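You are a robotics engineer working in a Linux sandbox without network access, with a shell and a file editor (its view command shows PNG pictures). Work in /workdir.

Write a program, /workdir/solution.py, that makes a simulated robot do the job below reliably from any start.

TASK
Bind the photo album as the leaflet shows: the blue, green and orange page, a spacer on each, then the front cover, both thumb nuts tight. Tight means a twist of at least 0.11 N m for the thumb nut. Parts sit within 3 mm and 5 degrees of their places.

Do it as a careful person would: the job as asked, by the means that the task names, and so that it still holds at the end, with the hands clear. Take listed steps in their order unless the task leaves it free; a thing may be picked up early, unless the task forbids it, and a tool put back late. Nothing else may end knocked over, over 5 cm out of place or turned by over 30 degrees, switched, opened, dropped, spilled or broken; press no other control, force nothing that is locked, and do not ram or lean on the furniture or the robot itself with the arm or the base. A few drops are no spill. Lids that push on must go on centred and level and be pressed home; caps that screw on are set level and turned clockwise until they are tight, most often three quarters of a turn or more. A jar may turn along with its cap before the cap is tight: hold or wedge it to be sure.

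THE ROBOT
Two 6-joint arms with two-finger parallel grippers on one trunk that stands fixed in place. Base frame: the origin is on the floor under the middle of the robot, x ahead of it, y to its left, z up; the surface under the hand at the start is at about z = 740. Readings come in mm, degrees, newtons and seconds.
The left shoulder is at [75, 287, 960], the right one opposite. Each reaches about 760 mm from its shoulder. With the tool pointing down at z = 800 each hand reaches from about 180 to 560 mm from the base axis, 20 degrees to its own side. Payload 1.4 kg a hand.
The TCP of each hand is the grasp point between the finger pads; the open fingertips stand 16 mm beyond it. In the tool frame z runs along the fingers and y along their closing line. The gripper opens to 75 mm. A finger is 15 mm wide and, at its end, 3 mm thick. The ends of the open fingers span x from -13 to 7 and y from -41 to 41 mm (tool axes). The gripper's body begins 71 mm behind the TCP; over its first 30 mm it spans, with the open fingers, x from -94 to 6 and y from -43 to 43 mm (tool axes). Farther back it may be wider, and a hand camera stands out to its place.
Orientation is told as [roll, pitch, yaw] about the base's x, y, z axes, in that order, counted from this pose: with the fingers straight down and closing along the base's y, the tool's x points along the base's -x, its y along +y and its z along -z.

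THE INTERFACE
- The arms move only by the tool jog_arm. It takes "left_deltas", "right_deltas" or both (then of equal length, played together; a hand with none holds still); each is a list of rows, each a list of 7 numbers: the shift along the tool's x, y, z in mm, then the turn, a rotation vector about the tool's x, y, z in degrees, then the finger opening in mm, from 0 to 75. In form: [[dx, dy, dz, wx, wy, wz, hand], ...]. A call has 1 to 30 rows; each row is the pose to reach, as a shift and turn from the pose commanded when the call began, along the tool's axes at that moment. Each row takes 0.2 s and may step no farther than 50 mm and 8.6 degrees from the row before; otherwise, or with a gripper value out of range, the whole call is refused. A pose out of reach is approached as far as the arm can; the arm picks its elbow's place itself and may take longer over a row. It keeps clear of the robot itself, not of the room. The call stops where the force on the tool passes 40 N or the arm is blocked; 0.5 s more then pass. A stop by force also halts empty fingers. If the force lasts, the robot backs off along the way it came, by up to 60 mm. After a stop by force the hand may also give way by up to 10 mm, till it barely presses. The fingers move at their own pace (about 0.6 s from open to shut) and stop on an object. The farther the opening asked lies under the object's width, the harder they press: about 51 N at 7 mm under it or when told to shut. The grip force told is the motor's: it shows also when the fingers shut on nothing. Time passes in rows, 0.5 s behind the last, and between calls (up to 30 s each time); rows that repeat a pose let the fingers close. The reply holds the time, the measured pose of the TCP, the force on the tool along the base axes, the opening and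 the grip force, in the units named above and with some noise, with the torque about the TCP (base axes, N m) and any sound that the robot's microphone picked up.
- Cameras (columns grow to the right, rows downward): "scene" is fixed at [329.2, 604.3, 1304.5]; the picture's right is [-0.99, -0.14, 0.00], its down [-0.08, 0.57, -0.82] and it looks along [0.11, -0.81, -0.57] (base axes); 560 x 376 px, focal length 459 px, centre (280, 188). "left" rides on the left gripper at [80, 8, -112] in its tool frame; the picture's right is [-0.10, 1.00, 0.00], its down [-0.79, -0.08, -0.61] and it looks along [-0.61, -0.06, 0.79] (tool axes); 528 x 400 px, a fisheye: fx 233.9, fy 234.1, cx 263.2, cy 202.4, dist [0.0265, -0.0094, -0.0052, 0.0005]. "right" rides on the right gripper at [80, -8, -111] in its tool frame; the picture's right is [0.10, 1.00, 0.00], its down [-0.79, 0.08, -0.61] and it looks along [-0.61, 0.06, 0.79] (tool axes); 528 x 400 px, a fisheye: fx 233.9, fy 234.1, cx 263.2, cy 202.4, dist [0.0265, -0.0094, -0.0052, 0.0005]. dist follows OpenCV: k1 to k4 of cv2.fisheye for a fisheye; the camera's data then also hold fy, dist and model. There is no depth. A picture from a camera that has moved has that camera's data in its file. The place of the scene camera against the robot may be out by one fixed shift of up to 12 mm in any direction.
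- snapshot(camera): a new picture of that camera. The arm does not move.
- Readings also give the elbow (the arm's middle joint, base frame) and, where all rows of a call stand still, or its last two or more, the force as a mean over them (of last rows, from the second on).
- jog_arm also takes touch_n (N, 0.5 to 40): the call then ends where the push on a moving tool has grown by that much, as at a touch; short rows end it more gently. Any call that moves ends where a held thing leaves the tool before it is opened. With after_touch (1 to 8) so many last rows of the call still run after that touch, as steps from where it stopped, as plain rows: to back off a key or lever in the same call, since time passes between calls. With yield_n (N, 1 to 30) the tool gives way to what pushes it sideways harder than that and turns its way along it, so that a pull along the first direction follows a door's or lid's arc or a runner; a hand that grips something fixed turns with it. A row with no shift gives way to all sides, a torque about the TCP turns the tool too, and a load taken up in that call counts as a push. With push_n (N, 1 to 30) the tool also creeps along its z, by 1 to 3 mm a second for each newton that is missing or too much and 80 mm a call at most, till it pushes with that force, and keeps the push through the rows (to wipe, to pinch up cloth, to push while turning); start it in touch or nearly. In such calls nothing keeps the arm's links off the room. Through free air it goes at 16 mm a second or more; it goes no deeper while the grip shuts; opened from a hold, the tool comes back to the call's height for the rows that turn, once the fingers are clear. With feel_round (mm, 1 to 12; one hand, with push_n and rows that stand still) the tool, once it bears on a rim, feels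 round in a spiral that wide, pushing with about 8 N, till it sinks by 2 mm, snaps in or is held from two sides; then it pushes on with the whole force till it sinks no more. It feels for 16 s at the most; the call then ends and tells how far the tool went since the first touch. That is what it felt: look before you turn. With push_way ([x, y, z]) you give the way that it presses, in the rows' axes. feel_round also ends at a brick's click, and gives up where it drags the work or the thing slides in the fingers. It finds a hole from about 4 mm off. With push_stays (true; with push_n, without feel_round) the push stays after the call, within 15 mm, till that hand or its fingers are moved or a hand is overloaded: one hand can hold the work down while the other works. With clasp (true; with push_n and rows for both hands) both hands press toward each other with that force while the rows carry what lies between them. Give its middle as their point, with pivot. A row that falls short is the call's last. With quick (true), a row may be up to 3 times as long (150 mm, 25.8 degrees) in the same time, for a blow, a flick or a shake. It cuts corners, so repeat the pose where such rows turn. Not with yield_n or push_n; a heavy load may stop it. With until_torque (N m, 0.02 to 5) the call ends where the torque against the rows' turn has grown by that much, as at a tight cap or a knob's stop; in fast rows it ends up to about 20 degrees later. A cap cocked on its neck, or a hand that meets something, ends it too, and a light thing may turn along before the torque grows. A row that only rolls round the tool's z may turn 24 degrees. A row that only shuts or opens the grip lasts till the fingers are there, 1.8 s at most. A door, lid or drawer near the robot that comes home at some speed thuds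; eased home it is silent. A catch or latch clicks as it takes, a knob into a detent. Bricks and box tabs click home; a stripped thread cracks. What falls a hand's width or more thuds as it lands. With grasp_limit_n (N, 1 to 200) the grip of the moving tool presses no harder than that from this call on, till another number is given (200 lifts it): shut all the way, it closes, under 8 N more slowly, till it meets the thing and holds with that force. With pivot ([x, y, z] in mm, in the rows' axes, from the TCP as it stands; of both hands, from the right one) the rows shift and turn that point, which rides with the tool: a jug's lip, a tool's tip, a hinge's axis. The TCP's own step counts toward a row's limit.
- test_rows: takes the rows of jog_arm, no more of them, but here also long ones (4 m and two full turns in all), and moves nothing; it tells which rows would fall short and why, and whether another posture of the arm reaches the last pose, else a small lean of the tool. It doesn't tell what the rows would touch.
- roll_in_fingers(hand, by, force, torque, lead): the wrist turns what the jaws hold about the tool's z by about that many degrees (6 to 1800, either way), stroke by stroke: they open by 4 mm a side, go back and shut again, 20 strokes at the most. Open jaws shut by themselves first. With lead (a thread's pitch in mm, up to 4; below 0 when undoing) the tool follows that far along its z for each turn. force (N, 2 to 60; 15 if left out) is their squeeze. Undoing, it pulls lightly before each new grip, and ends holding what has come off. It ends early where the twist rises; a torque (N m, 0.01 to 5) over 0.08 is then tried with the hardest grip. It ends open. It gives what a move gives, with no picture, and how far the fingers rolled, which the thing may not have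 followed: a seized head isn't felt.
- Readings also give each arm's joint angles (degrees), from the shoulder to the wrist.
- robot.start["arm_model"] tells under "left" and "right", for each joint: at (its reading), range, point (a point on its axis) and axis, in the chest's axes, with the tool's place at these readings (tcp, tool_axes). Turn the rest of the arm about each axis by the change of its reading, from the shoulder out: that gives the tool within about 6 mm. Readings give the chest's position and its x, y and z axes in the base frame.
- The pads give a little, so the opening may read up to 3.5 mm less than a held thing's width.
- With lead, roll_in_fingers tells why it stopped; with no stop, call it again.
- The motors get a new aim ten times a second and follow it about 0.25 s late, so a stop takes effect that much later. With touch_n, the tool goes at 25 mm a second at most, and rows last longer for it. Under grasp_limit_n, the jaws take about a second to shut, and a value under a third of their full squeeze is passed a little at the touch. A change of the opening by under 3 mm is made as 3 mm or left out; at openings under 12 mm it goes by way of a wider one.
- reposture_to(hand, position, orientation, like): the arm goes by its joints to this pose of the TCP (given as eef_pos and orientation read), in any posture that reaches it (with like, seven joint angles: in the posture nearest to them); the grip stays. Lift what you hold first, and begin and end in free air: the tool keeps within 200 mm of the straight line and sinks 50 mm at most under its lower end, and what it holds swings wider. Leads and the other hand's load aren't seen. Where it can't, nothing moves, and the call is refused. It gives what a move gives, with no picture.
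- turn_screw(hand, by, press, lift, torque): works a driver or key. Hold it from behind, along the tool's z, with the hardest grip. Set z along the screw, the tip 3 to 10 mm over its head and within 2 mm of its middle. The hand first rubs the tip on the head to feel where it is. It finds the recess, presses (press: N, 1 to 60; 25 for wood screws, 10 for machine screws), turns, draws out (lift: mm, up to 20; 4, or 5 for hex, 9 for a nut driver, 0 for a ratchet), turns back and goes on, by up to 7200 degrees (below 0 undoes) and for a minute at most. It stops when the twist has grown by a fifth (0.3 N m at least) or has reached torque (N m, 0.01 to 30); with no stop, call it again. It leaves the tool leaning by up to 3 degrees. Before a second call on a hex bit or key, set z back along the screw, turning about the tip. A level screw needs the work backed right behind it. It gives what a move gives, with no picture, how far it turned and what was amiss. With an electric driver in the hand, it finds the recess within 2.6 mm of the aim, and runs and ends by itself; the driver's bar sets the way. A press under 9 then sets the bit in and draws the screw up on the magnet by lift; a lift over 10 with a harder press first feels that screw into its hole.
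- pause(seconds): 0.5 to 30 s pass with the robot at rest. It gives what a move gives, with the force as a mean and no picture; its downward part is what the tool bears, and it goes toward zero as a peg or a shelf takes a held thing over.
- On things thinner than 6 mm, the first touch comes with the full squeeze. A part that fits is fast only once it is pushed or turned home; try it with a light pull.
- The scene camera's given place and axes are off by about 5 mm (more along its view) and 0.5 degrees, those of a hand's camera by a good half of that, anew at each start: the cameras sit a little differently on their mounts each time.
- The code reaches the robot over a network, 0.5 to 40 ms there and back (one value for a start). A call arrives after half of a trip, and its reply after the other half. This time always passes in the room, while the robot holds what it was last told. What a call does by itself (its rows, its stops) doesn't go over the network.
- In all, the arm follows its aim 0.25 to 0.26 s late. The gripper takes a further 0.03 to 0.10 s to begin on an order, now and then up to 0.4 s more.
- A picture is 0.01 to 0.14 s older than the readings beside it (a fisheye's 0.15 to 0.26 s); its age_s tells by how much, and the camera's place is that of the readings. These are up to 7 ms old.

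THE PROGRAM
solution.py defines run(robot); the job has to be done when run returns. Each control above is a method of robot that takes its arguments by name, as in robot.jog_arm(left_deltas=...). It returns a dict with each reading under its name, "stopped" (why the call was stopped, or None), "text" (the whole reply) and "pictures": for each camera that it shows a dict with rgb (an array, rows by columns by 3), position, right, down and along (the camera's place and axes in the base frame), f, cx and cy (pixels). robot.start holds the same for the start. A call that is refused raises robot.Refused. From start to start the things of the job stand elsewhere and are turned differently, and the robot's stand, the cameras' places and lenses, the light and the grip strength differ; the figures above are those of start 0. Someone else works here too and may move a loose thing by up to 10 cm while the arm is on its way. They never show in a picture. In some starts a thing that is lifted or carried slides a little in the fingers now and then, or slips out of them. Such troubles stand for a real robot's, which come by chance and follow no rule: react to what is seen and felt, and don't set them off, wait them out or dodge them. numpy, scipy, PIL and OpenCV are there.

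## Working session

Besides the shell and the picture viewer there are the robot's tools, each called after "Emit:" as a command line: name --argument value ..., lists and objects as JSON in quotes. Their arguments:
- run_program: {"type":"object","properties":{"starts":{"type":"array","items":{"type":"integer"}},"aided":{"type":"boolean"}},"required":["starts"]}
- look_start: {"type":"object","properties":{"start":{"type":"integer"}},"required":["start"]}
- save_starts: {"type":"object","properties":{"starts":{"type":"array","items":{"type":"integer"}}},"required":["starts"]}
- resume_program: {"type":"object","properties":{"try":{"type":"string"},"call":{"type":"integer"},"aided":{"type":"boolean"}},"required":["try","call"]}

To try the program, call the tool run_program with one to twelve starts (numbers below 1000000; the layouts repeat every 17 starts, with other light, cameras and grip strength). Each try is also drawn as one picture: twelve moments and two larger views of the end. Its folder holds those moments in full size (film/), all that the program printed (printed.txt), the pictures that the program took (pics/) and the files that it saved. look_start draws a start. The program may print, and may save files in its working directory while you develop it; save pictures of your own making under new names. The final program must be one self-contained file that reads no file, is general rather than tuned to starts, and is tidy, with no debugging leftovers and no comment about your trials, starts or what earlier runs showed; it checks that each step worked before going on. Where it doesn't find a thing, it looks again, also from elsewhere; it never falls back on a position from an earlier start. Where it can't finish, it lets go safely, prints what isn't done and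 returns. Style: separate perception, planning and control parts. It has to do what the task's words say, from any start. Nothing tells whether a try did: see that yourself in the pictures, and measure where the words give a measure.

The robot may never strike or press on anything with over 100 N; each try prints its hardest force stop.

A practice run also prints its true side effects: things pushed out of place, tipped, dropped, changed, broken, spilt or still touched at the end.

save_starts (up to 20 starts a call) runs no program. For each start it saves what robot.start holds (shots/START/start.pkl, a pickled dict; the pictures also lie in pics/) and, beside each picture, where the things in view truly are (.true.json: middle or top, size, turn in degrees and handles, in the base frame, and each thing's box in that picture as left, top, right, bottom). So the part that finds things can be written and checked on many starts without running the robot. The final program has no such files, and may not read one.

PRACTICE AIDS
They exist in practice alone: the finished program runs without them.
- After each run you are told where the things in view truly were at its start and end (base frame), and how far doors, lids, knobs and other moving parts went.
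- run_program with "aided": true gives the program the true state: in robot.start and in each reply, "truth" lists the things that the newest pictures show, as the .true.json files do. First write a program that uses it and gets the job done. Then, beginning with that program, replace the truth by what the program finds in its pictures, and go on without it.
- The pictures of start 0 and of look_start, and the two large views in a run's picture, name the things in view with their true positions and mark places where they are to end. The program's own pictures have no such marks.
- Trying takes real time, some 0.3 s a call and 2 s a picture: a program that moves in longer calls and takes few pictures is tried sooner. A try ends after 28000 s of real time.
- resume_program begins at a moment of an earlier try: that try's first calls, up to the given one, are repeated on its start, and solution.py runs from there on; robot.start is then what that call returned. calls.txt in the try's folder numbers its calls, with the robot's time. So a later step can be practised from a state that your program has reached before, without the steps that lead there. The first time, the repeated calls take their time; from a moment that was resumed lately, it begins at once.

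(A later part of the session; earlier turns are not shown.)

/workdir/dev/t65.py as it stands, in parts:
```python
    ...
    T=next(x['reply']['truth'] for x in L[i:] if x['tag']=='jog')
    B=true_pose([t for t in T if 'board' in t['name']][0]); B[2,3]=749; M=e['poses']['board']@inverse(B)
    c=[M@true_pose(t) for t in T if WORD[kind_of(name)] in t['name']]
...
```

View /workdir/m.png

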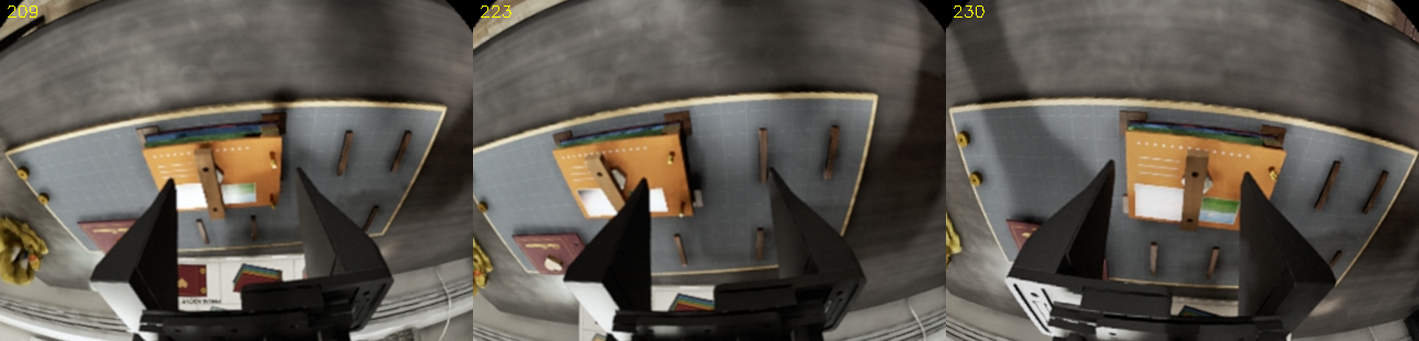

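```bash
cd /workdir/dev; export OMP_NUM_THREADS=1 OPENBLAS_NUM_THREADS=1; sed -i "s/B=true_pose(\[t for t in T if 'board' in t\['name'\]\]\[0\])/B=true_pose([t for x in L if x['tag']=='jog' for t in x['reply']['truth'] if 'board' in t['name']][0])/" t65.py; python t65.py 021_start216 spacer3 209 230 | sed 's/np.float64//g; s/array//g; s/, dtype=float32//g'
```

```text
[0 0s] 209 [404.07 -20.22 788.  ] 0.0 [71.    0.45  0.95  0.73  0.45] [(288.0), (285.0), (222.0), (282.0), (223.0), (98.0), (277.0), (2.0), (10.0), (217.0)]
[0 0s] [(([135.,  97.,  60.]), ([195., 155., 105.])), (([189., 124.,  63.]), ([205., 120.,  48.]))]
[0 0s] 230 [407.19 -16.8  776.  ] 0.0 [85.    0.29  0.95  0.65  0.34] [(289.0), (50.0), (46.0), (44.0), (19.0), (60.0), (68.0), (237.0), (8.0), (15.0)]
[0 0s] [(([122.,  86.,  54.]), ([195., 155., 105.])), (([168., 107.,  54.]), ([205., 120.,  48.]))]
```

View /workdir/m.png

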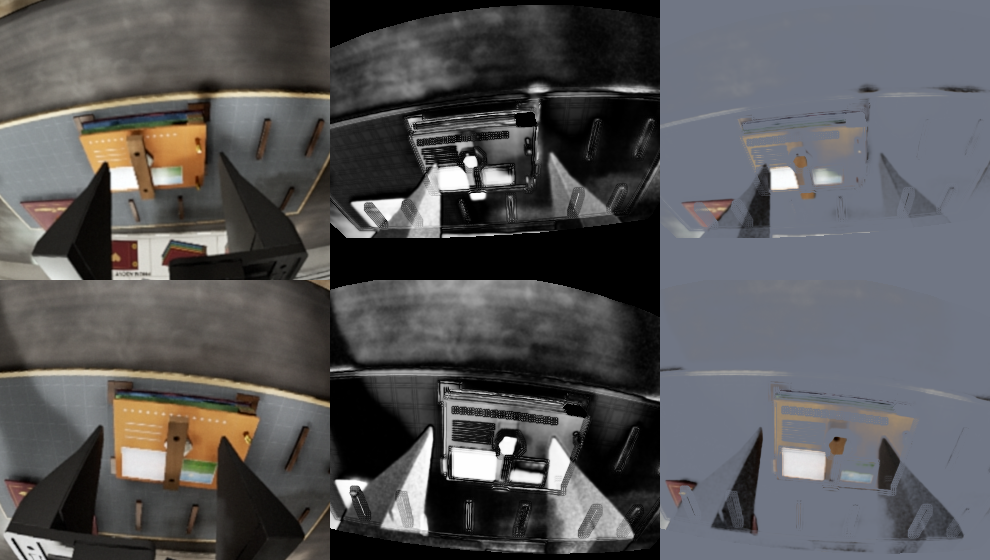

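```bash
cd /workdir/dev; ls; wc -l p*.py; cat build.py; cat main.py
```

```text
D.pkl
G.pkl
ana.py
ba.py
bench.pkl
bench.py
body.pkl
build.py
cmp20.py
detail.txt
drops.pkl
explore1.py
explore2.py
explore3.py
fing.py
fing2.py
fr.pkl
geo0.py
lib.py
load.py
main.py
mkbench.py
mkdrops.py
mont.py
o1.txt
o2.txt
old
p1_geom.py
p2_model.py
p3_vision.py
p3_world.py
p4_kin.py
p5_plan.py
p6_arm.py
p7_job.py
plans_v19.txt
see.py
seek.pkl
sumr.sh
t1.py
t10.py
t11.py
t12.py
t13.py
t14.py
t15.py
t16.py
t2.py
t20.py
t21.py
t22.py
t23.py
t24.py
t25.py
t26.py
t27.py
t28.py
t29.py
t3.py
t30.py
t31.py
t32.py
t33.py
t34.py
t35.py
t36.py
t37.py
t38.py
t39.py
t4.py
t40.py
t41.py
t42.py
t43.py
t44.py
t45.py
t46.py
t47.py
t48.py
t49.py
t5.py
t50.py
t51.py
t52.py
t53.py
t54.py
t55.py
t56.py
t57.py
t58.py
t59.py
t6.py
t60.py
t61.py
t62.py
t63.py
t64.py
t65.py
t7.py
t8.py
t9.py
trace.py
x1.py
x10.py
x2.py
x3.py
x4.py
x5.py
x6.py
x7.py
x8.py
x9.py
xlib.py
xlib2.py
   82 p1_geom.py
  223 p2_model.py
  413 p3_vision.py
  289 p3_world.py
  100 p4_kin.py
  207 p5_plan.py
  147 p6_arm.py
  379 p7_job.py
 1840 total
import glob,sys,re
# build.py [main file]  -> dev build ; build.py final -> tidy build
src=''.join(open(f).read() for f in sorted(glob.glob('/workdir/dev/p[0-9]_*.py')))
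if sys.argv[1]=='final':
    src=''.join(l for l in src.splitlines(True) if not l.rstrip().endswith('# dev'))
else:
    src+='\n\n'+open('/workdir/dev/trace.py').read()+'\n\n'+open('/workdir/dev/'+sys.argv[1]).read()
compile(src,'s','exec')
open('/workdir/solution.py','w').write(src)
_run = run
def run(robot):
    try:
        _run(robot)
    except Exception:
        say(traceback.format_exc()); raise
    finally:
        dump()
```

```bash
cd /workdir/dev; cat p1_geom.py p2_model.py
```

```text
from collections import namedtuple
from copy import copy
from functools import cache
from itertools import product

import cv2
import numpy as np
from scipy.optimize import linprog
from scipy.spatial.transform import Rotation


class Trouble(Exception):
    """A step did not work out."""


# ======================================================================
# Geometry helpers (poses are 4 x 4 matrices, mm and degrees)
# ======================================================================

def pose_of(rotation=np.eye(3), position=(0.0, 0.0, 0.0)):
    pose = np.eye(4)
    pose[:3, :3], pose[:3, 3] = rotation, position
    return pose


def turn(rotvec):
    return cv2.Rodrigues(np.radians(np.array(rotvec, float)))[0]


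def rotvec_of(rotation):
    return Rotation.from_matrix(rotation[:3, :3]).as_rotvec(degrees=True)


def flat_pose(x, y, z, yaw=0.0):
    return pose_of(turn([0, 0, yaw]), (x, y, z))


def inverse(pose):
    return pose_of(pose[:3, :3].T, -pose[:3, :3].T @ pose[:3, 3])


def apply(pose, points):
    return np.asarray(points, float) @ pose[:3, :3].T + pose[:3, 3]


def nudged(pose, step):
    """The pose shifted by step[:3] and turned about its own origin by step[3:] (outer axes)."""
    return pose_of(turn(step[3:]) @ pose[:3, :3], pose[:3, 3] + step[:3])


def difference(pose, origin):
    """The step for which nudged(origin, step) is pose."""
    return np.r_[pose[:3, 3] - origin[:3, 3], rotvec_of(pose[:3, :3] @ origin[:3, :3].T)]


def shifted(pose, x=0.0, y=0.0, z=0.0):
    return pose_of(pose[:3, :3], pose[:3, 3] + (x, y, z))


def yaw_of(pose):
    return np.degrees(np.arctan2(pose[1, 0], pose[0, 0]))


def tilt_of(pose):
    return np.degrees(np.arccos(min(1.0, abs(pose[2, 2]))))


def wrap(angle, period=360.0):
    return (angle + period / 2) % period - period / 2


TOOL_DOWN = np.diag([-1.0, 1.0, -1.0])


def tool_rotation(roll, pitch, yaw):
    return Rotation.from_euler('xyz', [roll, pitch, yaw], degrees=True).as_matrix() @ TOOL_DOWN


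def heading_of(tool):
    return yaw_of(tool @ pose_of(TOOL_DOWN))


# ======================================================================
# The kit: shapes and colours. A part's frame lies in the middle of its
# underside, x away from the robot and y towards the bound edge.
# ======================================================================

TABLE_Z, MAT_Z = 740.0, 749.0
POST_X = 33.0
POST_TOP = 52.0
NUT_RUN = 2060.0  # degrees in which a nut goes down the 4 mm from the thread's start to the cover
THICKNESS = {'back': 4, 'blue': 3, 'green': 3, 'orange': 3, 'front': 4, 'spacer': 9, 'nut': 12}
SIZE = {'back': (110, 150), 'blue': (106, 146), 'green': (106, 146), 'orange': (106, 146), 'front': (110, 150),
        'spacer': (106, 18), 'nut': (20, 20)}
BOARD_SIZE = (290, 620)
RACKS, RACK_HEIGHT = ((78, 10), (78, 215), (-72, 215), (78, -180)), 7.0

MAT, GRID, RIM, TABLE = (112, 118, 132), (134, 140, 152), (220, 195, 150), (85, 83, 83)
MAROON, CREAM, WOOD = (115, 35, 45), (245, 242, 228), (195, 155, 105)
BLOCK, BRASS, DULL_BRASS, GOLD = (120, 82, 60), (175, 125, 30), (110, 75, 15), (220, 185, 100)
KNOB, WHITE, DARK = (220, 210, 198), (235, 232, 228), (22, 18, 18)
BLUE, GREEN, ORANGE = (58, 112, 178), (78, 145, 70), (205, 120, 48)


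def rectangle(x, y, size_x, size_y):
    return np.array([(-1, -1), (1, -1), (1, 1), (-1, 1)]) * (size_x / 2, size_y / 2) + (x, y)


def circle(x, y, radius, corners=24, phase=0.0):
    angle = np.radians(phase) + np.arange(corners) * 2 * np.pi / corners
    return np.c_[x + radius * np.cos(angle), y + radius * np.sin(angle)]


def rounded_square(x, y, side, radius):
    arc = circle(0, 0, radius)
    signs = [(1, 1), (-1, 1), (-1, -1), (1, -1)]
    return np.vstack([np.roll(arc, -6 * k, 0)[:7] + np.multiply(s, side / 2 - radius) + (x, y)
                      for k, s in enumerate(signs)])


def heart(x, y, width):
    t = np.linspace(0, 2 * np.pi, 40, endpoint=False)
    up = 13 * np.cos(t) - 5 * np.cos(2 * t) - 2 * np.cos(3 * t) - np.cos(4 * t)
    return np.c_[up, 16 * np.sin(t) ** 3] * width / 32 + (x, y)


def along_outline(outline, spacing, offset):
    """Points along a closed outline, about `spacing` apart, with their directions."""
    points, directions = [], []
    for a, b in zip(outline, np.roll(outline, -1, 0)):
        length = np.linalg.norm(b - a)
        count = max(1, round(length / spacing))
        points.append(a + np.outer((np.arange(count) + offset) / count, b - a))
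        directions.append(np.tile((b - a) / length, (count, 1)))
    return np.vstack(points), np.vstack(directions)


class Shape:
    """A solid as a pile of flat painted faces, with sample points on the edges worth tracking.

    A sample is `fine` if a blurred picture does not show it, and `shiny` if its colours cannot be foretold.
    `wall` is the height of a plain side that drops from it, or (below zero) rises from it."""
    SAMPLE = np.dtype([('point', float, 3), ('tangent', float, 3), ('length', float), ('paint', int),
                       ('fine', bool), ('shiny', bool), ('wall', float)])

    def __init__(self):
        self.faces, self.paint_of, self.colours, self.heights = [], [], [], []
        self.samples = np.zeros(0, self.SAMPLE)

    def paint(self, outline, levels, colour):
        corners = along_outline(outline, 8.0, 0.0)[0]
        self.faces += [np.c_[corners, np.full(len(corners), z)] for z in levels]
        self.paint_of += [len(self.colours)] * len(levels)
        self.colours.append(colour)
        self.heights.append(max(levels))

    def track(self, points, tangents, **marks):
        samples = np.zeros(len(points), self.SAMPLE)
        for field, value in dict(marks, point=points, tangent=tangents, paint=len(self.colours) - 1).items():
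            samples[field] = value
        self.samples = np.r_[self.samples, samples]

    def track_outline(self, outline, z, spacing, **marks):
        points, tangents = along_outline(outline, spacing, 0.5)
        every = max(1, round(spacing / np.linalg.norm(np.diff(points, axis=0), axis=1).mean()))
        self.track(np.insert(points, 2, z, 1)[::every], np.insert(tangents, 2, 0, 1)[::every], length=spacing, **marks)

    def face(self, outline, z, colour, spacing=None, **marks):
        self.paint(outline, [z], colour)
        if spacing:
            self.track_outline(outline, z, spacing, **marks)

    def sides(self, outline, foot, top, colour):
        self.paint(outline, np.linspace(foot, top - 0.01, int(np.ceil((top - foot) / 1.5)) + 1), colour)

    def prism(self, outline, foot, top, colour, spacing, side=None, **marks):
        self.sides(outline, foot, top, np.multiply(colour, 0.8) if side is None else side)
        if spacing and side is None:
            self.track_outline(outline, foot, spacing, wall=foot - top, fine=True)
        self.face(outline, top, colour, spacing, wall=top - foot if side is None else 0, **marks)

    def rod(self, outline, foot, top, colour, spacing):
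        """An upright piece of bright metal, known by its flanks."""
        self.sides(outline, foot, top, colour)
        points = [(x, y, z) for x, y in outline for z in np.arange(foot + spacing / 2, top, spacing)]
        self.track(points, (0, 0, 1), length=spacing, fine=True, shiny=True)


def board_shape():
    shape = Shape()
    shape.sides(rectangle(0, 0, *BOARD_SIZE), -9, -1, np.multiply(RIM, 0.8))
    shape.face(rectangle(0, 0, *BOARD_SIZE), -1, RIM, spacing=6, wall=8)
    shape.face(rectangle(0, 0, 278, 608), 0, MAT, spacing=6)
    for k in range(-5, 6):
        shape.face(rectangle(25.4 * k, 0, 0.6, 606), 0.01, GRID, spacing=16, fine=True)
    for k in range(-11, 12):
        shape.face(rectangle(0, 25.4 * k, 276, 0.6), 0.01, GRID, spacing=16, fine=True)
    for sx in (-1, 1):
        for sy in (-1, 1):
            corner = np.array([(37.5, 75.5), (55.5, 75.5), (55.5, 57.5), (63.5, 57.5), (63.5, 83.5), (37.5, 83.5)])
            shape.prism(corner * (sx, sy) + (-70, 10), 0, 3, BLOCK, spacing=4, fine=True)
    for x, y in RACKS:
        for offset in (40, -45):
            shape.prism(rectangle(x, y + offset, 70, 8), 0, RACK_HEIGHT, BLOCK, spacing=4, fine=True)
    return shape


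def back_shape():
    shape = Shape()
    shape.prism(rectangle(0, 0, 110, 150), 0, 4, MAROON, spacing=None)
    shape.face(rectangle(0, -11, 100.6, 118.8), 4.02, CREAM, spacing=4)
    for x in (-POST_X, POST_X):
        shape.rod(circle(x, 64, 2.4, 12), 4, 43, DULL_BRASS, spacing=4)
        shape.rod(circle(x, 64, 2.0, 12), 43, POST_TOP - 0.5, GOLD, spacing=2)
        shape.track_outline(circle(x, 64, 2.0, 12), POST_TOP - 0.5, 1.0, fine=True, shiny=True)
    return shape


def page_shape(colour, photos, knob):
    shape = Shape()
    shape.prism(rectangle(0, 0, 106, 146), 0, 3, colour, spacing=4)
    for x in (-POST_X, POST_X):
        shape.face(circle(x, 64, 3.0), 3.02, DARK, spacing=1.5, fine=True)
    for y in np.linspace(38.1, -61.6, 14):
        shape.face(circle(-42.55, y + 0.08, 1.4, 12), 3.02, WHITE, spacing=2.2, fine=True)
    for x in (-10.6, -19.2, -27.8):
        shape.face(rectangle(x, -42.4, 1.0, 38.5), 3.02, WHITE, spacing=8, fine=True)
    for x, y, size_x, size_y, tint in ((26.5, 24, 34.2, 40.1, photos[0]), (26, -34.2, 44.2, 62.3, photos[1])):
        shape.face(rectangle(x, y, size_x, size_y), 3.02, WHITE, spacing=6, fine=True)
        shape.face(rectangle(x, y, size_x - 2, size_y - 2), 3.04, tint)
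    shape.prism(knob, 3, 12, KNOB, side=(140, 105, 70), spacing=3)
    return shape


def front_shape():
    shape = Shape()
    shape.prism(rectangle(0, 0, 110, 150), 0, 4, MAROON, spacing=4)
    for x in (-POST_X, POST_X):
        shape.face(circle(x, 64, 3.0), 4.02, DARK, spacing=1.5, fine=True)
    shape.face(rectangle(-0.05, -13.65, 93.5, 108.8), 4.2, GOLD, spacing=4, fine=True)
    shape.face(rectangle(-0.05, -13.65, 91.5, 106.8), 4.22, MAROON)
    shape.prism(heart(8.5, -8, 38), 4, 15, (225, 190, 145), side=(130, 90, 50), spacing=3)
    return shape


def spacer_shape():
    shape = Shape()
    shape.prism(rectangle(0, 0, 106, 18), 0, 9, WOOD, spacing=3)
    for x in (-POST_X, POST_X):
        shape.face(circle(x, 0, 3.0), 9.02, DARK, spacing=1.5, fine=True)
    return shape


def nut_shape():
    shape = Shape()
    shape.sides(circle(0, 0, 6), 0, 3, DULL_BRASS)
    shape.sides(circle(0, 0, 10), 3, 12, DULL_BRASS)
    shape.track_outline(circle(0, 0, 10), 3, 2.5, shiny=True)
    shape.face(circle(0, 0, 10), 12, BRASS, spacing=2.5, shiny=True)
    shape.face(circle(0, 0, 2.5), 12.02, DARK, spacing=1.3, fine=True, shiny=True)
    return shape


SHAPES = {
    'board': board_shape(), 'back': back_shape(), 'front': front_shape(),
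    'blue': page_shape(BLUE, ((90, 120, 135), (160, 200, 215)), circle(-12, -4, 13)),
    'green': page_shape(GREEN, ((80, 95, 80), (100, 125, 125)), rounded_square(-12, -4, 24.5, 4)),
    'orange': page_shape(ORANGE, ((130, 170, 110), (95, 45, 55)), circle(-12, -4, 15, 6, 30)),
    'spacer': spacer_shape(), 'nut': nut_shape(),
}

# Where the kit is laid out on the board, in the board's frame.
KIT = {
    'board': (0, 0, 0), 'back': (-70, 10, 0), 'blue': (78, 10, 7), 'green': (78, 215, 7), 'orange': (-72, 215, 7),
    'front': (78, -180, 7), 'spacer1': (-70, -125, 0), 'spacer2': (-70, -175, 0), 'spacer3': (-70, -225, 0),
    'nut1': (-105, -285, 0), 'nut2': (-45, -285, 0),
}

# Where each part belongs, in the back cover's frame and in the order of work.
ALBUM = {
    'blue': (0, 0, 4), 'spacer1': (0, 64, 7), 'green': (0, 0, 16), 'spacer2': (0, 64, 19), 'orange': (0, 0, 28),
    'spacer3': (0, 64, 31), 'front': (0, 0, 40), 'nut1': (-POST_X, 64, 44), 'nut2': (POST_X, 64, 44),
}
POSTS = np.array([(-POST_X, 64, 0), (POST_X, 64, 0)])
HOLES = {'blue': POSTS, 'green': POSTS, 'orange': POSTS, 'front': POSTS,
         'spacer': POSTS - (0, 64, 0), 'nut': np.zeros((1, 3))}


def kind_of(name):
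    return name.rstrip('123')


def footprint(kind, margin=0.0):
    """Points that cover a part's underside and a margin round it."""
    x, y = (np.linspace(-half, half, int(half / 1.5) + 2) for half in np.divide(SIZE[kind], 2) + margin)
    return np.array([(a, b, 0) for a in x for b in y])


def hole_misses(kind, pose, target):
    """From where a part's holes would be at the target to where they are, whichever way round is nearer."""
    holes, wanted = apply(pose, HOLES[kind]), apply(target, HOLES[kind])
    ways = (holes - wanted, holes[::-1] - wanted) if kind == 'spacer' else (holes - wanted,)
    return min(ways, key=np.linalg.norm)
```

```bash
cd /workdir/dev; cat p3_vision.py
```

```text
# ======================================================================
# Perception: pictures, drawing the model, and fitting it to edges
# ======================================================================

class Picture:
    """A camera picture with its lens; `hidden` marks the pixels that tell nothing of the room."""

    def __init__(self, data):
        self.rgb = np.asarray(data['rgb'], np.float32)
        self.focal = np.array([data['f'], data.get('fy', data['f'])])
        self.centre = np.array([data['cx'], data['cy']])
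        self.fisheye = data.get('model') == 'fisheye'
        self.dist = np.array(data.get('dist', np.zeros(4)))
        axes = np.c_[data['right'], data['down'], data['along']]
        self.told_pose = pose_of(Rotation.from_matrix(axes).as_matrix(), data['position'])
        self.height, self.width = self.rgb.shape[:2]
        self.hidden = np.zeros((self.height, self.width), np.uint8)
        if self.fisheye:
            rows, columns = np.mgrid[:self.height, :self.width]
            self.hidden[np.hypot(columns - self.centre[0], rows - self.centre[1]) > 1.09 * self.focal[0]] = 1

    def project(self, points):
        """Pixels of points given in the camera's frame."""
        radius = np.hypot(points[..., 0], points[..., 1]) + 1e-9
        angle = np.arctan2(radius, points[..., 2])
        if self.fisheye:
            square = np.minimum(angle, 1.4) ** 2
            spread = angle * (1 + square * np.polyval(self.dist[::-1], square))
        else:
            spread = np.tan(np.minimum(angle, 1.4))
        return points[..., :2] * (spread / radius)[..., None] * self.focal + self.centre

    def shows(self, pixels):
        column, row = np.round(pixels[..., 0]).astype(int), np.round(pixels[..., 1]).astype(int)
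        inside = (column > 0) & (row > 0) & (column < self.width - 1) & (row < self.height - 1)
        return inside & (self.hidden[row.clip(0, self.height - 1), column.clip(0, self.width - 1)] == 0)


def sample(image, pixels):
    pixels = pixels.astype(np.float32)
    return cv2.remap(image, pixels[..., 0], pixels[..., 1], cv2.INTER_LINEAR, borderMode=cv2.BORDER_REPLICATE)


def distance_to(area):
    return cv2.distanceTransform(np.uint8(~area), cv2.DIST_L2, 3)


def without_glare(rgb, where):
    """Gives brass that mirrors a lamp, and so looks white, its colour back."""
    glare = where * np.clip((rgb.min(2) - 130) / 70, 0, 1)
    return np.float32(rgb * (1 - glare[..., None] * (0, 0.15, 0.6)))


def hues(rgb):
    """Red against blue and green against both, which a shadow does not change much."""
    red, green, blue = np.moveaxis(cv2.GaussianBlur(rgb, (0, 0), 0.8), 2, 0)
    return np.dstack([red - blue, 1.3 * green - 0.65 * (red + blue)]) / (red + green + blue + 30)[..., None]


def brightness(rgb):
    return np.log(cv2.GaussianBlur(rgb.sum(2), (0, 0), 0.8) + 30)


def cosine(seen, drawn, noise):
    return np.mean(seen * drawn) / np.sqrt((np.mean(seen ** 2) + noise ** 2) * (np.mean(drawn ** 2) + noise ** 2))


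def strangeness(picture, drawing):
    """Per pixel, how far (0 to 1) a picture is from a drawing, with much room for shadows and sheen."""
    seen, drawn = (np.dstack([hues(rgb), brightness(rgb)]) for rgb in (picture.rgb, drawing.rgb))
    seen -= np.median((seen - drawn)[(picture.hidden == 0) & drawing.area_of('board')], axis=0)
    distances = []
    for shift in product((-2, 0, 2), repeat=2):
        wanted = np.roll(drawn, shift, (0, 1))
        odd = seen - wanted
        in_hue = np.linalg.norm(odd[..., :2], axis=2) / (0.05 + 0.25 * np.linalg.norm(wanted[..., :2], axis=2))
        distances.append(np.hypot(in_hue, odd[..., 2] / np.where(odd[..., 2] > 0, 0.55, 1.1)))
    return 1 - np.exp(-0.5 * np.min(distances, axis=0) ** 2)


class Drawing:
    """What the camera should see of the parts at the given poses."""
    SCALE = 3

    def __init__(self, picture, camera, poses, ground=TABLE):
        self.first_paint, self.heights, colours, faces = {}, [TABLE_Z], [ground], []
        for name, pose in poses.items():
            shape = SHAPES[kind_of(name)]
            self.first_paint[name] = len(colours)
            pixels = picture.project(apply(inverse(camera) @ pose, np.vstack(shape.faces)))
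            pixels = np.round(((pixels + 0.5) * self.SCALE - 0.5) * 16).astype(np.int32)
            outlines = np.split(pixels, np.cumsum([len(f) for f in shape.faces])[:-1])
            faces += [(pose[2, 3] + face[0, 2], len(colours) + paint, outline)
                      for face, paint, outline in zip(shape.faces, shape.paint_of, outlines)]
            colours += shape.colours
            self.heights += [pose[2, 3] + height for height in shape.heights]
        self.ids = np.zeros((picture.height * self.SCALE, picture.width * self.SCALE), np.uint16)
        for _, paint, outline in sorted(faces, key=lambda face: face[:2]):
            cv2.fillPoly(self.ids, [outline], paint, shift=4)
        self.rgb = cv2.resize(np.array(colours, np.uint8).take(self.ids, 0), (picture.width, picture.height),
                              interpolation=cv2.INTER_AREA).astype(np.float32)

    def area_of(self, name):
        ids = self.ids[1::self.SCALE, 1::self.SCALE]
        return (ids >= self.first_paint[name]) & (ids < self.first_paint[name] + len(SHAPES[kind_of(name)].colours))

    def id_at(self, pixels):
        column, row = np.round((pixels + 0.5) * self.SCALE - 0.5).astype(int).T
        return self.ids[row.clip(0, self.ids.shape[0] - 1), column.clip(0, self.ids.shape[1] - 1)]

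    def height_at(self, pixels):
        return np.take(self.heights, self.id_at(pixels))


class Edges:
    """The visible edge samples of the model, each with its likeness to the picture along its normal."""
    FAINTEST = 2.0

    def __init__(self, picture, camera, poses, tracked, reach, blur):
        self.drawing = drawing = Drawing(picture, camera, poses)
        self.rgb = picture.rgb
        for name in tracked:
            if kind_of(name) == 'nut':
                self.rgb = without_glare(self.rgb, distance_to(drawing.area_of(name)) < reach)
        step = 0.5 if blur < 0.5 else blur * 0.6
        half = 7 if blur < 0.5 else 5
        found = [self.visible(picture, camera, poses[name], name, drawing, half * step, blur) for name in tracked]
        self.names = list(tracked)
        self.owner = np.concatenate([np.full(len(f[0]), k) for k, f in enumerate(found)]).astype(int)
        samples, self.pixels, self.normals, self.share = (np.concatenate(column) for column in zip(*found))
        self.points, self.shiny = samples['point'], samples['shiny']
        count = int(np.ceil(reach / step))
        self.shifts = np.arange(-count, count + 1) * step
        self.likeness = self.belief = np.zeros((len(self.owner), len(self.shifts)))
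        self.contrast = np.zeros(len(self.owner))
        if len(self.owner):
            drawn = cv2.GaussianBlur(drawing.rgb, (0, 0), np.hypot(blur, 1.0))
            seen = cv2.GaussianBlur(self.rgb, (0, 0), blur) if blur >= 0.5 else self.rgb
            self.compare(picture, drawn, seen, step, half, count)

    @staticmethod
    def visible(picture, camera, pose, name, drawing, margin, blur):
        """A part's samples that are in plain view, with their pixels, their normals and the share that each
        counts for. A plain side blurs the edge above it, so a sharp look goes by the foot of that side."""
        samples, to_camera = SHAPES[kind_of(name)].samples, inverse(camera) @ pose
        pixels = picture.project(apply(to_camera, samples['point']))
        tangents = picture.project(apply(to_camera, samples['point'] + 0.1 * samples['tangent'])) - pixels
        normals = tangents[:, ::-1] * (1, -1) / (np.linalg.norm(tangents, axis=1, keepdims=True) + 1e-9)
        paint = samples['paint'] + drawing.first_paint[name]
        outward = np.subtract(*(drawing.id_at(pixels + way * normals) == paint for way in (-0.5, 0.5)), dtype=int)
        keep = (outward != 0) & picture.shows(pixels + margin * normals) & picture.shows(pixels - margin * normals)
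        if blur > 1.2:
            keep &= ~samples['fine']
        elif blur < 0.9:
            feet = picture.project(apply(to_camera, samples['point'] - np.outer(samples['wall'], (0, 0, 1))))
            breadth = ((feet - pixels) * normals).sum(1) * outward
            keep &= np.where(samples['wall'] < 0, breadth < -2.0, breadth < 0.7)
        else:
            keep &= samples['wall'] >= 0
        share = np.minimum(1, np.linalg.norm(tangents, axis=1) / 0.1 * samples['length'] / 8)
        return samples[keep], pixels[keep], normals[keep], share[keep]

    def of(self, *names):
        return np.isin(self.owner, [k for k, name in enumerate(self.names) if name in names])

    def profiles(self, image, offsets):
        line = self.pixels[:, None] + offsets[None, :, None] * self.normals[:, None]
        sideways = (self.normals[:, ::-1] * (1, -1))[:, None]
        return sum(sample(image, line + k * sideways) for k in (-0.8, 0, 0.8)) / 3

    def compare(self, picture, drawn, seen, step, half, count):
        """Likeness goes by the profile's form alone; belief by its colours, with much room for shadows."""
        window = np.cos(np.arange(-half, half + 1) / (half + 1) * np.pi / 2).astype(np.float32)
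        window /= window.sum()
        expected = self.profiles(drawn, np.arange(-half, half + 1) * step).transpose(0, 2, 1)
        level = expected @ window
        root = np.sqrt(window)
        left, size, form = np.linalg.svd((expected - level[..., None]) * root, full_matrices=False)
        self.contrast = size[:, 0] / np.sqrt(3)
        strip = self.profiles(seen, np.arange(-half - count, half + count + 1) * step)
        strip = np.lib.stride_tricks.sliding_window_view(strip, 2 * half + 1, axis=1)
        mean = strip @ window
        variance = np.maximum((strip ** 2) @ window - mean ** 2, 0).mean(2)
        amount = np.einsum('nscw,nw->nsc', strip, form[:, 0] * root)
        floor = 2.0 + (np.where(self.shiny, 0.04, 0.15) * self.contrast)[:, None] ** 2
        self.likeness = np.sqrt((amount ** 2).mean(2) / (variance + floor))
        self.likeness *= picture.shows(self.pixels[:, None] + self.shifts[None, :, None] * self.normals[:, None])
        self.likeness[self.contrast < self.FAINTEST] = 0
        wanted = (left[:, :, 0] * size[:, :1] / (level + 15))[:, None]
        odd = amount / (mean + 15) - wanted
        strength = np.abs(wanted).max(2)
        self.belief = np.exp(-0.5 * (odd.mean(2) / np.minimum(0.3, 0.015 + 2.0 * strength)) ** 2
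                             - 0.5 * (odd.std(2) / (0.025 + 0.6 * wanted.std(2))) ** 2)
        self.belief[self.shiny] = np.minimum(1, amount[self.shiny].std(2) / (mean[self.shiny].mean(2) + 15) / 0.04)

    def peaks(self):
        """Per sample, the shifts at which the likeness peaks and their worth (zero elsewhere)."""
        before, here, after = self.likeness[:, :-2], self.likeness[:, 1:-1], self.likeness[:, 2:]
        is_peak = (here > before) & (here >= after) & (here > 0.55) & (before != 0) & (after != 0)
        is_peak &= self.belief[:, 1:-1] > 0.08
        bend = np.where(is_peak, before - 2 * here + after, -1)
        shift = self.shifts[1:-1] + 0.5 * (before - after) / bend * (self.shifts[1] - self.shifts[0])
        return np.where(is_peak, shift, 0), np.where(is_peak, here, 0) ** 4 * self.belief[:, 1:-1]


class Fit:
    """Moves the camera and the parts until their drawn edges lie on those of the picture.

    `spread` gives, for 'camera' and for each part that may move, the six standard deviations
    (mm, degrees) of its starting pose. A `held` part rides along with the camera."""
    FINE = ((4, 0.6), (2.5, 0))
    MEDIUM = ((10, 1.5), (5, 0.8), (2.5, 0), (2.5, 0))
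    COARSE = ((26, 3.0), (12, 1.8), (6, 1.0), (3, 0), (2.5, 0))
    WIDE = ((40, 4.0),) + COARSE
    EDGE_NOISE = 1.0

    def __init__(self, picture, camera, poses, spread, levels, tracked=None, held=None):
        self.picture, self.spread, self.held = picture, spread, held
        self.poses = dict(poses, camera=camera)
        self.start = dict(self.poses)
        tracked = list(poses) if tracked is None else tracked
        for reach, blur in levels:
            parts = {name: self.poses[name] for name in poses}
            self.edges = Edges(picture, self.poses['camera'], parts, tracked, reach, blur)
            self.settle(reach, max(0.6, 0.7 * blur))
        self.camera = self.poses.pop('camera')

    def offsets(self, world):
        pixels = self.picture.project(apply(inverse(self.poses['camera']), world))
        return ((pixels - self.edges.pixels) * self.edges.normals).sum(1)

    def linearise(self):
        """How far each edge sample has moved along its normal, and how that changes with each free pose."""
        world = np.zeros_like(self.edges.points)
        for name in self.edges.names:
            world[self.edges.of(name)] = apply(self.poses[name], self.edges.points[self.edges.of(name)])
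        now = self.offsets(world)
        gradient = np.stack([(self.offsets(world + 0.01 * axis) - now) / 0.01 for axis in np.eye(3)], 1)
        blocks = []
        for name in self.spread:
            sense = -1.0 * ~self.edges.of(self.held) if name == 'camera' else self.edges.of(name)
            lever = np.radians(np.cross(world - self.poses[name][:3, 3], gradient))
            blocks.append(np.c_[gradient, lever] * sense[:, None])
        return now, np.hstack(blocks)

    def settle(self, reach, tolerance):
        shift, worth = self.edges.peaks()
        rows = np.arange(len(shift))
        prior = np.concatenate([np.maximum(spread, 1e-4) for spread in self.spread.values()]) ** -2.0
        for width in np.r_[np.geomspace(max(reach * 0.6, tolerance), tolerance, 6), tolerance]:
            now, jacobian = self.linearise()
            weights = worth / (1 + ((shift - now[:, None]) / width) ** 2) ** 2
            best = weights.argmax(1)
            self.worth = worth[rows, best]
            self.miss = np.where(self.worth > 0, shift[rows, best] - now, 99.0)
            weight = weights[rows, best] * self.edges.share / max(self.EDGE_NOISE, width) ** 2
            away = np.concatenate([difference(self.poses[name], self.start[name]) for name in self.spread])
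            self.information = jacobian.T @ (jacobian * weight[:, None]) + np.diag(prior)
            steps = np.linalg.solve(self.information, jacobian.T @ (weight * self.miss) - prior * away)
            before = self.poses['camera']
            for name, step in zip(self.spread, steps.reshape(-1, 6)):
                self.poses[name] = nudged(self.poses[name], step)
            if self.held:
                ride = self.poses['camera'] @ inverse(before)
                self.poses[self.held], self.start[self.held] = ride @ self.poses[self.held], ride @ self.start[self.held]

    def support(self, *names):
        """How many clear edge samples of these parts are in view, and how well (0 to 1) the picture bears them out."""
        own = self.edges.of(*names) & (self.edges.contrast >= 8.0)
        agreement = np.sqrt(self.worth[own]) * np.exp(-0.5 * (self.miss[own] / 0.9) ** 2)
        return int(own.sum()), agreement @ self.edges.share[own] / max(1, self.edges.share[own].sum())

    def resemblance(self, name):
        """How well (-1 to 1) the hues of picture and drawing agree on a part, and in their pattern round it."""
        area, shown = self.edges.drawing.area_of(name), self.picture.hidden == 0
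        if not (area & shown).any():
            return 0.0, 0.0
        seen, drawn = hues(self.edges.rgb), hues(self.edges.drawing.rgb)
        around = shown & (distance_to(area) < 2 + 0.2 * np.sqrt(area.sum()))
        on_part = cosine(seen[area & shown].mean(0), drawn[area & shown].mean(0), 0.03)
        pattern = cosine(seen[around] - seen[around].mean(0), drawn[around] - drawn[around].mean(0), 0.01)
        return on_part, pattern

    def doubt(self, name):
        """The standard deviations that remain of a free pose."""
        return np.sqrt(np.diag(np.linalg.inv(self.information))).reshape(-1, 6)[list(self.spread).index(name)]


class Plan:
    """A view straight down on a level plane, for seeking parts whose place is not known."""

    def __init__(self, middle, half_size, step):
        self.step, self.z = step, middle[2]
        self.height, self.width = 2 * np.ceil(np.divide(half_size, step)).astype(int) + 1
        self.corner = np.asarray(middle[:2]) + step * np.array([self.height // 2, self.width // 2])

    def project(self, points):
        return (self.corner - points[..., :2])[..., ::-1] / self.step

    def place(self, row, column):
        x, y = self.corner[0] - row * self.step, self.corner[1] - column * self.step
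        return np.stack([x, y, np.full(np.shape(x), self.z)], -1)

    def pixels_in(self, picture, camera):
        return picture.project(apply(inverse(camera), self.place(*np.mgrid[:self.height, :self.width])))

    @staticmethod
    def features(rgb):
        level = brightness(rgb)
        return np.dstack([hues(rgb), 0.15 * (level - cv2.GaussianBlur(level, (0, 0), 4))])

    def candidates(self, picture, camera, template_poses, yaws, radius, ground):
        """The few best (score, x, y, yaw) for a group of parts that is given about the origin."""
        pixels = self.pixels_in(picture, camera)
        known = picture.shows(pixels).astype(np.float32)
        seen = self.features(sample(picture.rgb, pixels)) * known[..., None]
        patch = Plan((0, 0, self.z), radius, self.step)
        scores = []
        for yaw in yaws:
            drawing = Drawing(patch, np.eye(4), {name: flat_pose(0, 0, 0, yaw) @ pose
                                                 for name, pose in template_poses.items()}, ground)
            mask = cv2.dilate(np.float32(sum(drawing.area_of(name) for name in template_poses)), np.ones((7, 7)))
            scores.append(correlation(seen, known, self.features(drawing.rgb), mask))
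        scores, best = np.array(scores), []
        for _ in range(4):
            k, row, column = np.unravel_index(scores.argmax(), scores.shape)
            best.append((scores.max(), *self.place(row, column)[:2], yaws[k]))
            alike = np.abs(wrap(np.asarray(yaws) - yaws[k])) < 25
            scores[alike, max(0, row - 5):row + 6, max(0, column - 5):column + 6] = -1
        return best


def correlation(image, known, template, mask):
    """The normalised correlation of a masked template with the known pixels of an image, at each pixel."""
    def sums(values, kernel):
        return cv2.filter2D(values, -1, kernel, borderType=cv2.BORDER_CONSTANT)

    area = np.maximum(sums(known, mask), 1)
    overlap = image_spread = template_spread = 0
    for seen, wanted in zip(cv2.split(image), cv2.split(template)):
        seen_sum, wanted_sum = sums(seen, mask), sums(known, wanted * mask)
        overlap = overlap + sums(seen, wanted * mask) - seen_sum * wanted_sum / area
        image_spread = image_spread + sums(seen ** 2, mask) - seen_sum ** 2 / area
        template_spread = template_spread + sums(known, wanted ** 2 * mask) - wanted_sum ** 2 / area
    template_spread = np.abs(template_spread) + 1e-4 * mask.sum()
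    return overlap * np.sqrt(area / mask.sum() / template_spread / (np.abs(image_spread) + 0.2 * template_spread))


class Gripper:
    """The gripper as its own camera sees it: what it hides, and where the camera sits on it."""
    # Outline of one finger (tool frame, y counted from the pad): the pad's far edge, then the back.
    PAD_EDGE = np.array([(4.6, 0.15, 15.4), (-3.9, 0.15, 15.5), (-9.9, 0.3, 10.1), (-18.9, 0.6, 1.0),
                         (-34.0, 1.2, -19.0), (-44.3, 1.6, -32.0)])
    BACK_EDGE = np.array([(6.8, 2.6, 15.5), (6.9, 4.5, 5.0), (7.0, 7.5, -12.0), (7.05, 15.4, -31.0),
                          (7.1, 22.4, -48.0)])
    ROOT = np.array([(7.1, 26, -58), (7.1, 26, -66), (-60, 26, -75), (-90, 0, -75)])

    def __init__(self, mount):
        self.told_mount = self.mount = mount

    def mask(self, picture, opening, margin=3):
        to_camera = inverse(self.mount)
        hidden = np.zeros_like(picture.hidden)
        finger = np.vstack([self.PAD_EDGE[::-1], self.BACK_EDGE, self.ROOT]) + (0, opening / 2, 0)
        body = np.array([(7, y, -59) for y in np.linspace(-64, 64, 9)] + [(7, 64, -200), (7, -64, -200)])
        for outline in (finger, finger * (1, -1, 1), body):
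            cv2.fillPoly(hidden, [np.round(picture.project(apply(to_camera, outline))).astype(np.int32)], 1)
        picture.hidden |= cv2.dilate(hidden, cv2.getStructuringElement(cv2.MORPH_ELLIPSE, (2 * margin + 1,) * 2))

    def outline(self, opening):
        points, tangents = [], []
        for line, sense in ((self.PAD_EDGE, 1), (self.BACK_EDGE, -1)):
            for side in (1, -1):
                corners = (line + (0, opening / 2, 0)) * (1, side, 1)
                for a, b in zip(corners, corners[1:]):
                    count = int(np.linalg.norm(b - a) / 2.5)
                    points.append(a + np.outer((np.arange(count) + 0.5) / count, b - a))
                    tangents.append(np.tile((b - a) * sense * side, (count, 1)))
        return np.vstack(points), np.vstack(tangents)

    def calibrate(self, views):
        """Fits the camera's mount to the dark fingers in (picture, opening) views; gives the share that fits."""
        prior = np.array([3, 3, 3, 0.25, 0.25, 0.25]) ** -2.0
        for reach in (12, 8, 5, 3, 2, 2):
            found = [self.rim(picture, opening, reach) for picture, opening in views]
            for _ in range(3):
                def misses(mount):
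                    return np.concatenate([((picture.project(apply(inverse(mount), points)) - pixels) * normals).sum(1)
                                           for picture, points, pixels, normals, _ in found])
                miss = misses(self.mount)
                jacobian = np.stack([(misses(nudged(self.mount, 0.01 * e)) - miss) / 0.01 for e in np.eye(6)], 1)
                weight = np.concatenate([f[4] for f in found]) / (1 + (3 * miss / reach) ** 2) ** 2 * 2
                step = np.linalg.solve(jacobian.T @ (jacobian * weight[:, None]) + np.diag(prior),
                                       -jacobian.T @ (weight * miss) - prior * difference(self.mount, self.told_mount))
                self.mount = nudged(self.mount, step)
        return np.mean((np.abs(miss) < 0.7) & (weight > 0))

    def rim(self, picture, opening, reach):
        points, tangents = self.outline(opening)
        to_camera = inverse(self.mount)
        pixels = picture.project(apply(to_camera, points))
        along = picture.project(apply(to_camera, points + 0.01 * tangents)) - pixels
        normals = along[:, ::-1] * (-1, 1) / np.linalg.norm(along, axis=1, keepdims=True)
        offsets = np.arange(-reach - 1, reach + 1.01, 0.25)
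        profile = sample(cv2.GaussianBlur(picture.rgb.max(2), (0, 0), 0.7),
                         pixels[:, None] + offsets[None, :, None] * normals[:, None])
        rise = (profile[:, 8:] - profile[:, :-8]) * (profile[:, :-8] < 110)
        best = rise.argmax(1)
        height = rise[np.arange(len(best)), best]
        weight = ((height > 20) & (best > 0) & (best < rise.shape[1] - 1)) * np.minimum(1, height / 60) ** 2
        return picture, points, pixels + offsets[4:-4][best][:, None] * normals, normals, weight
```

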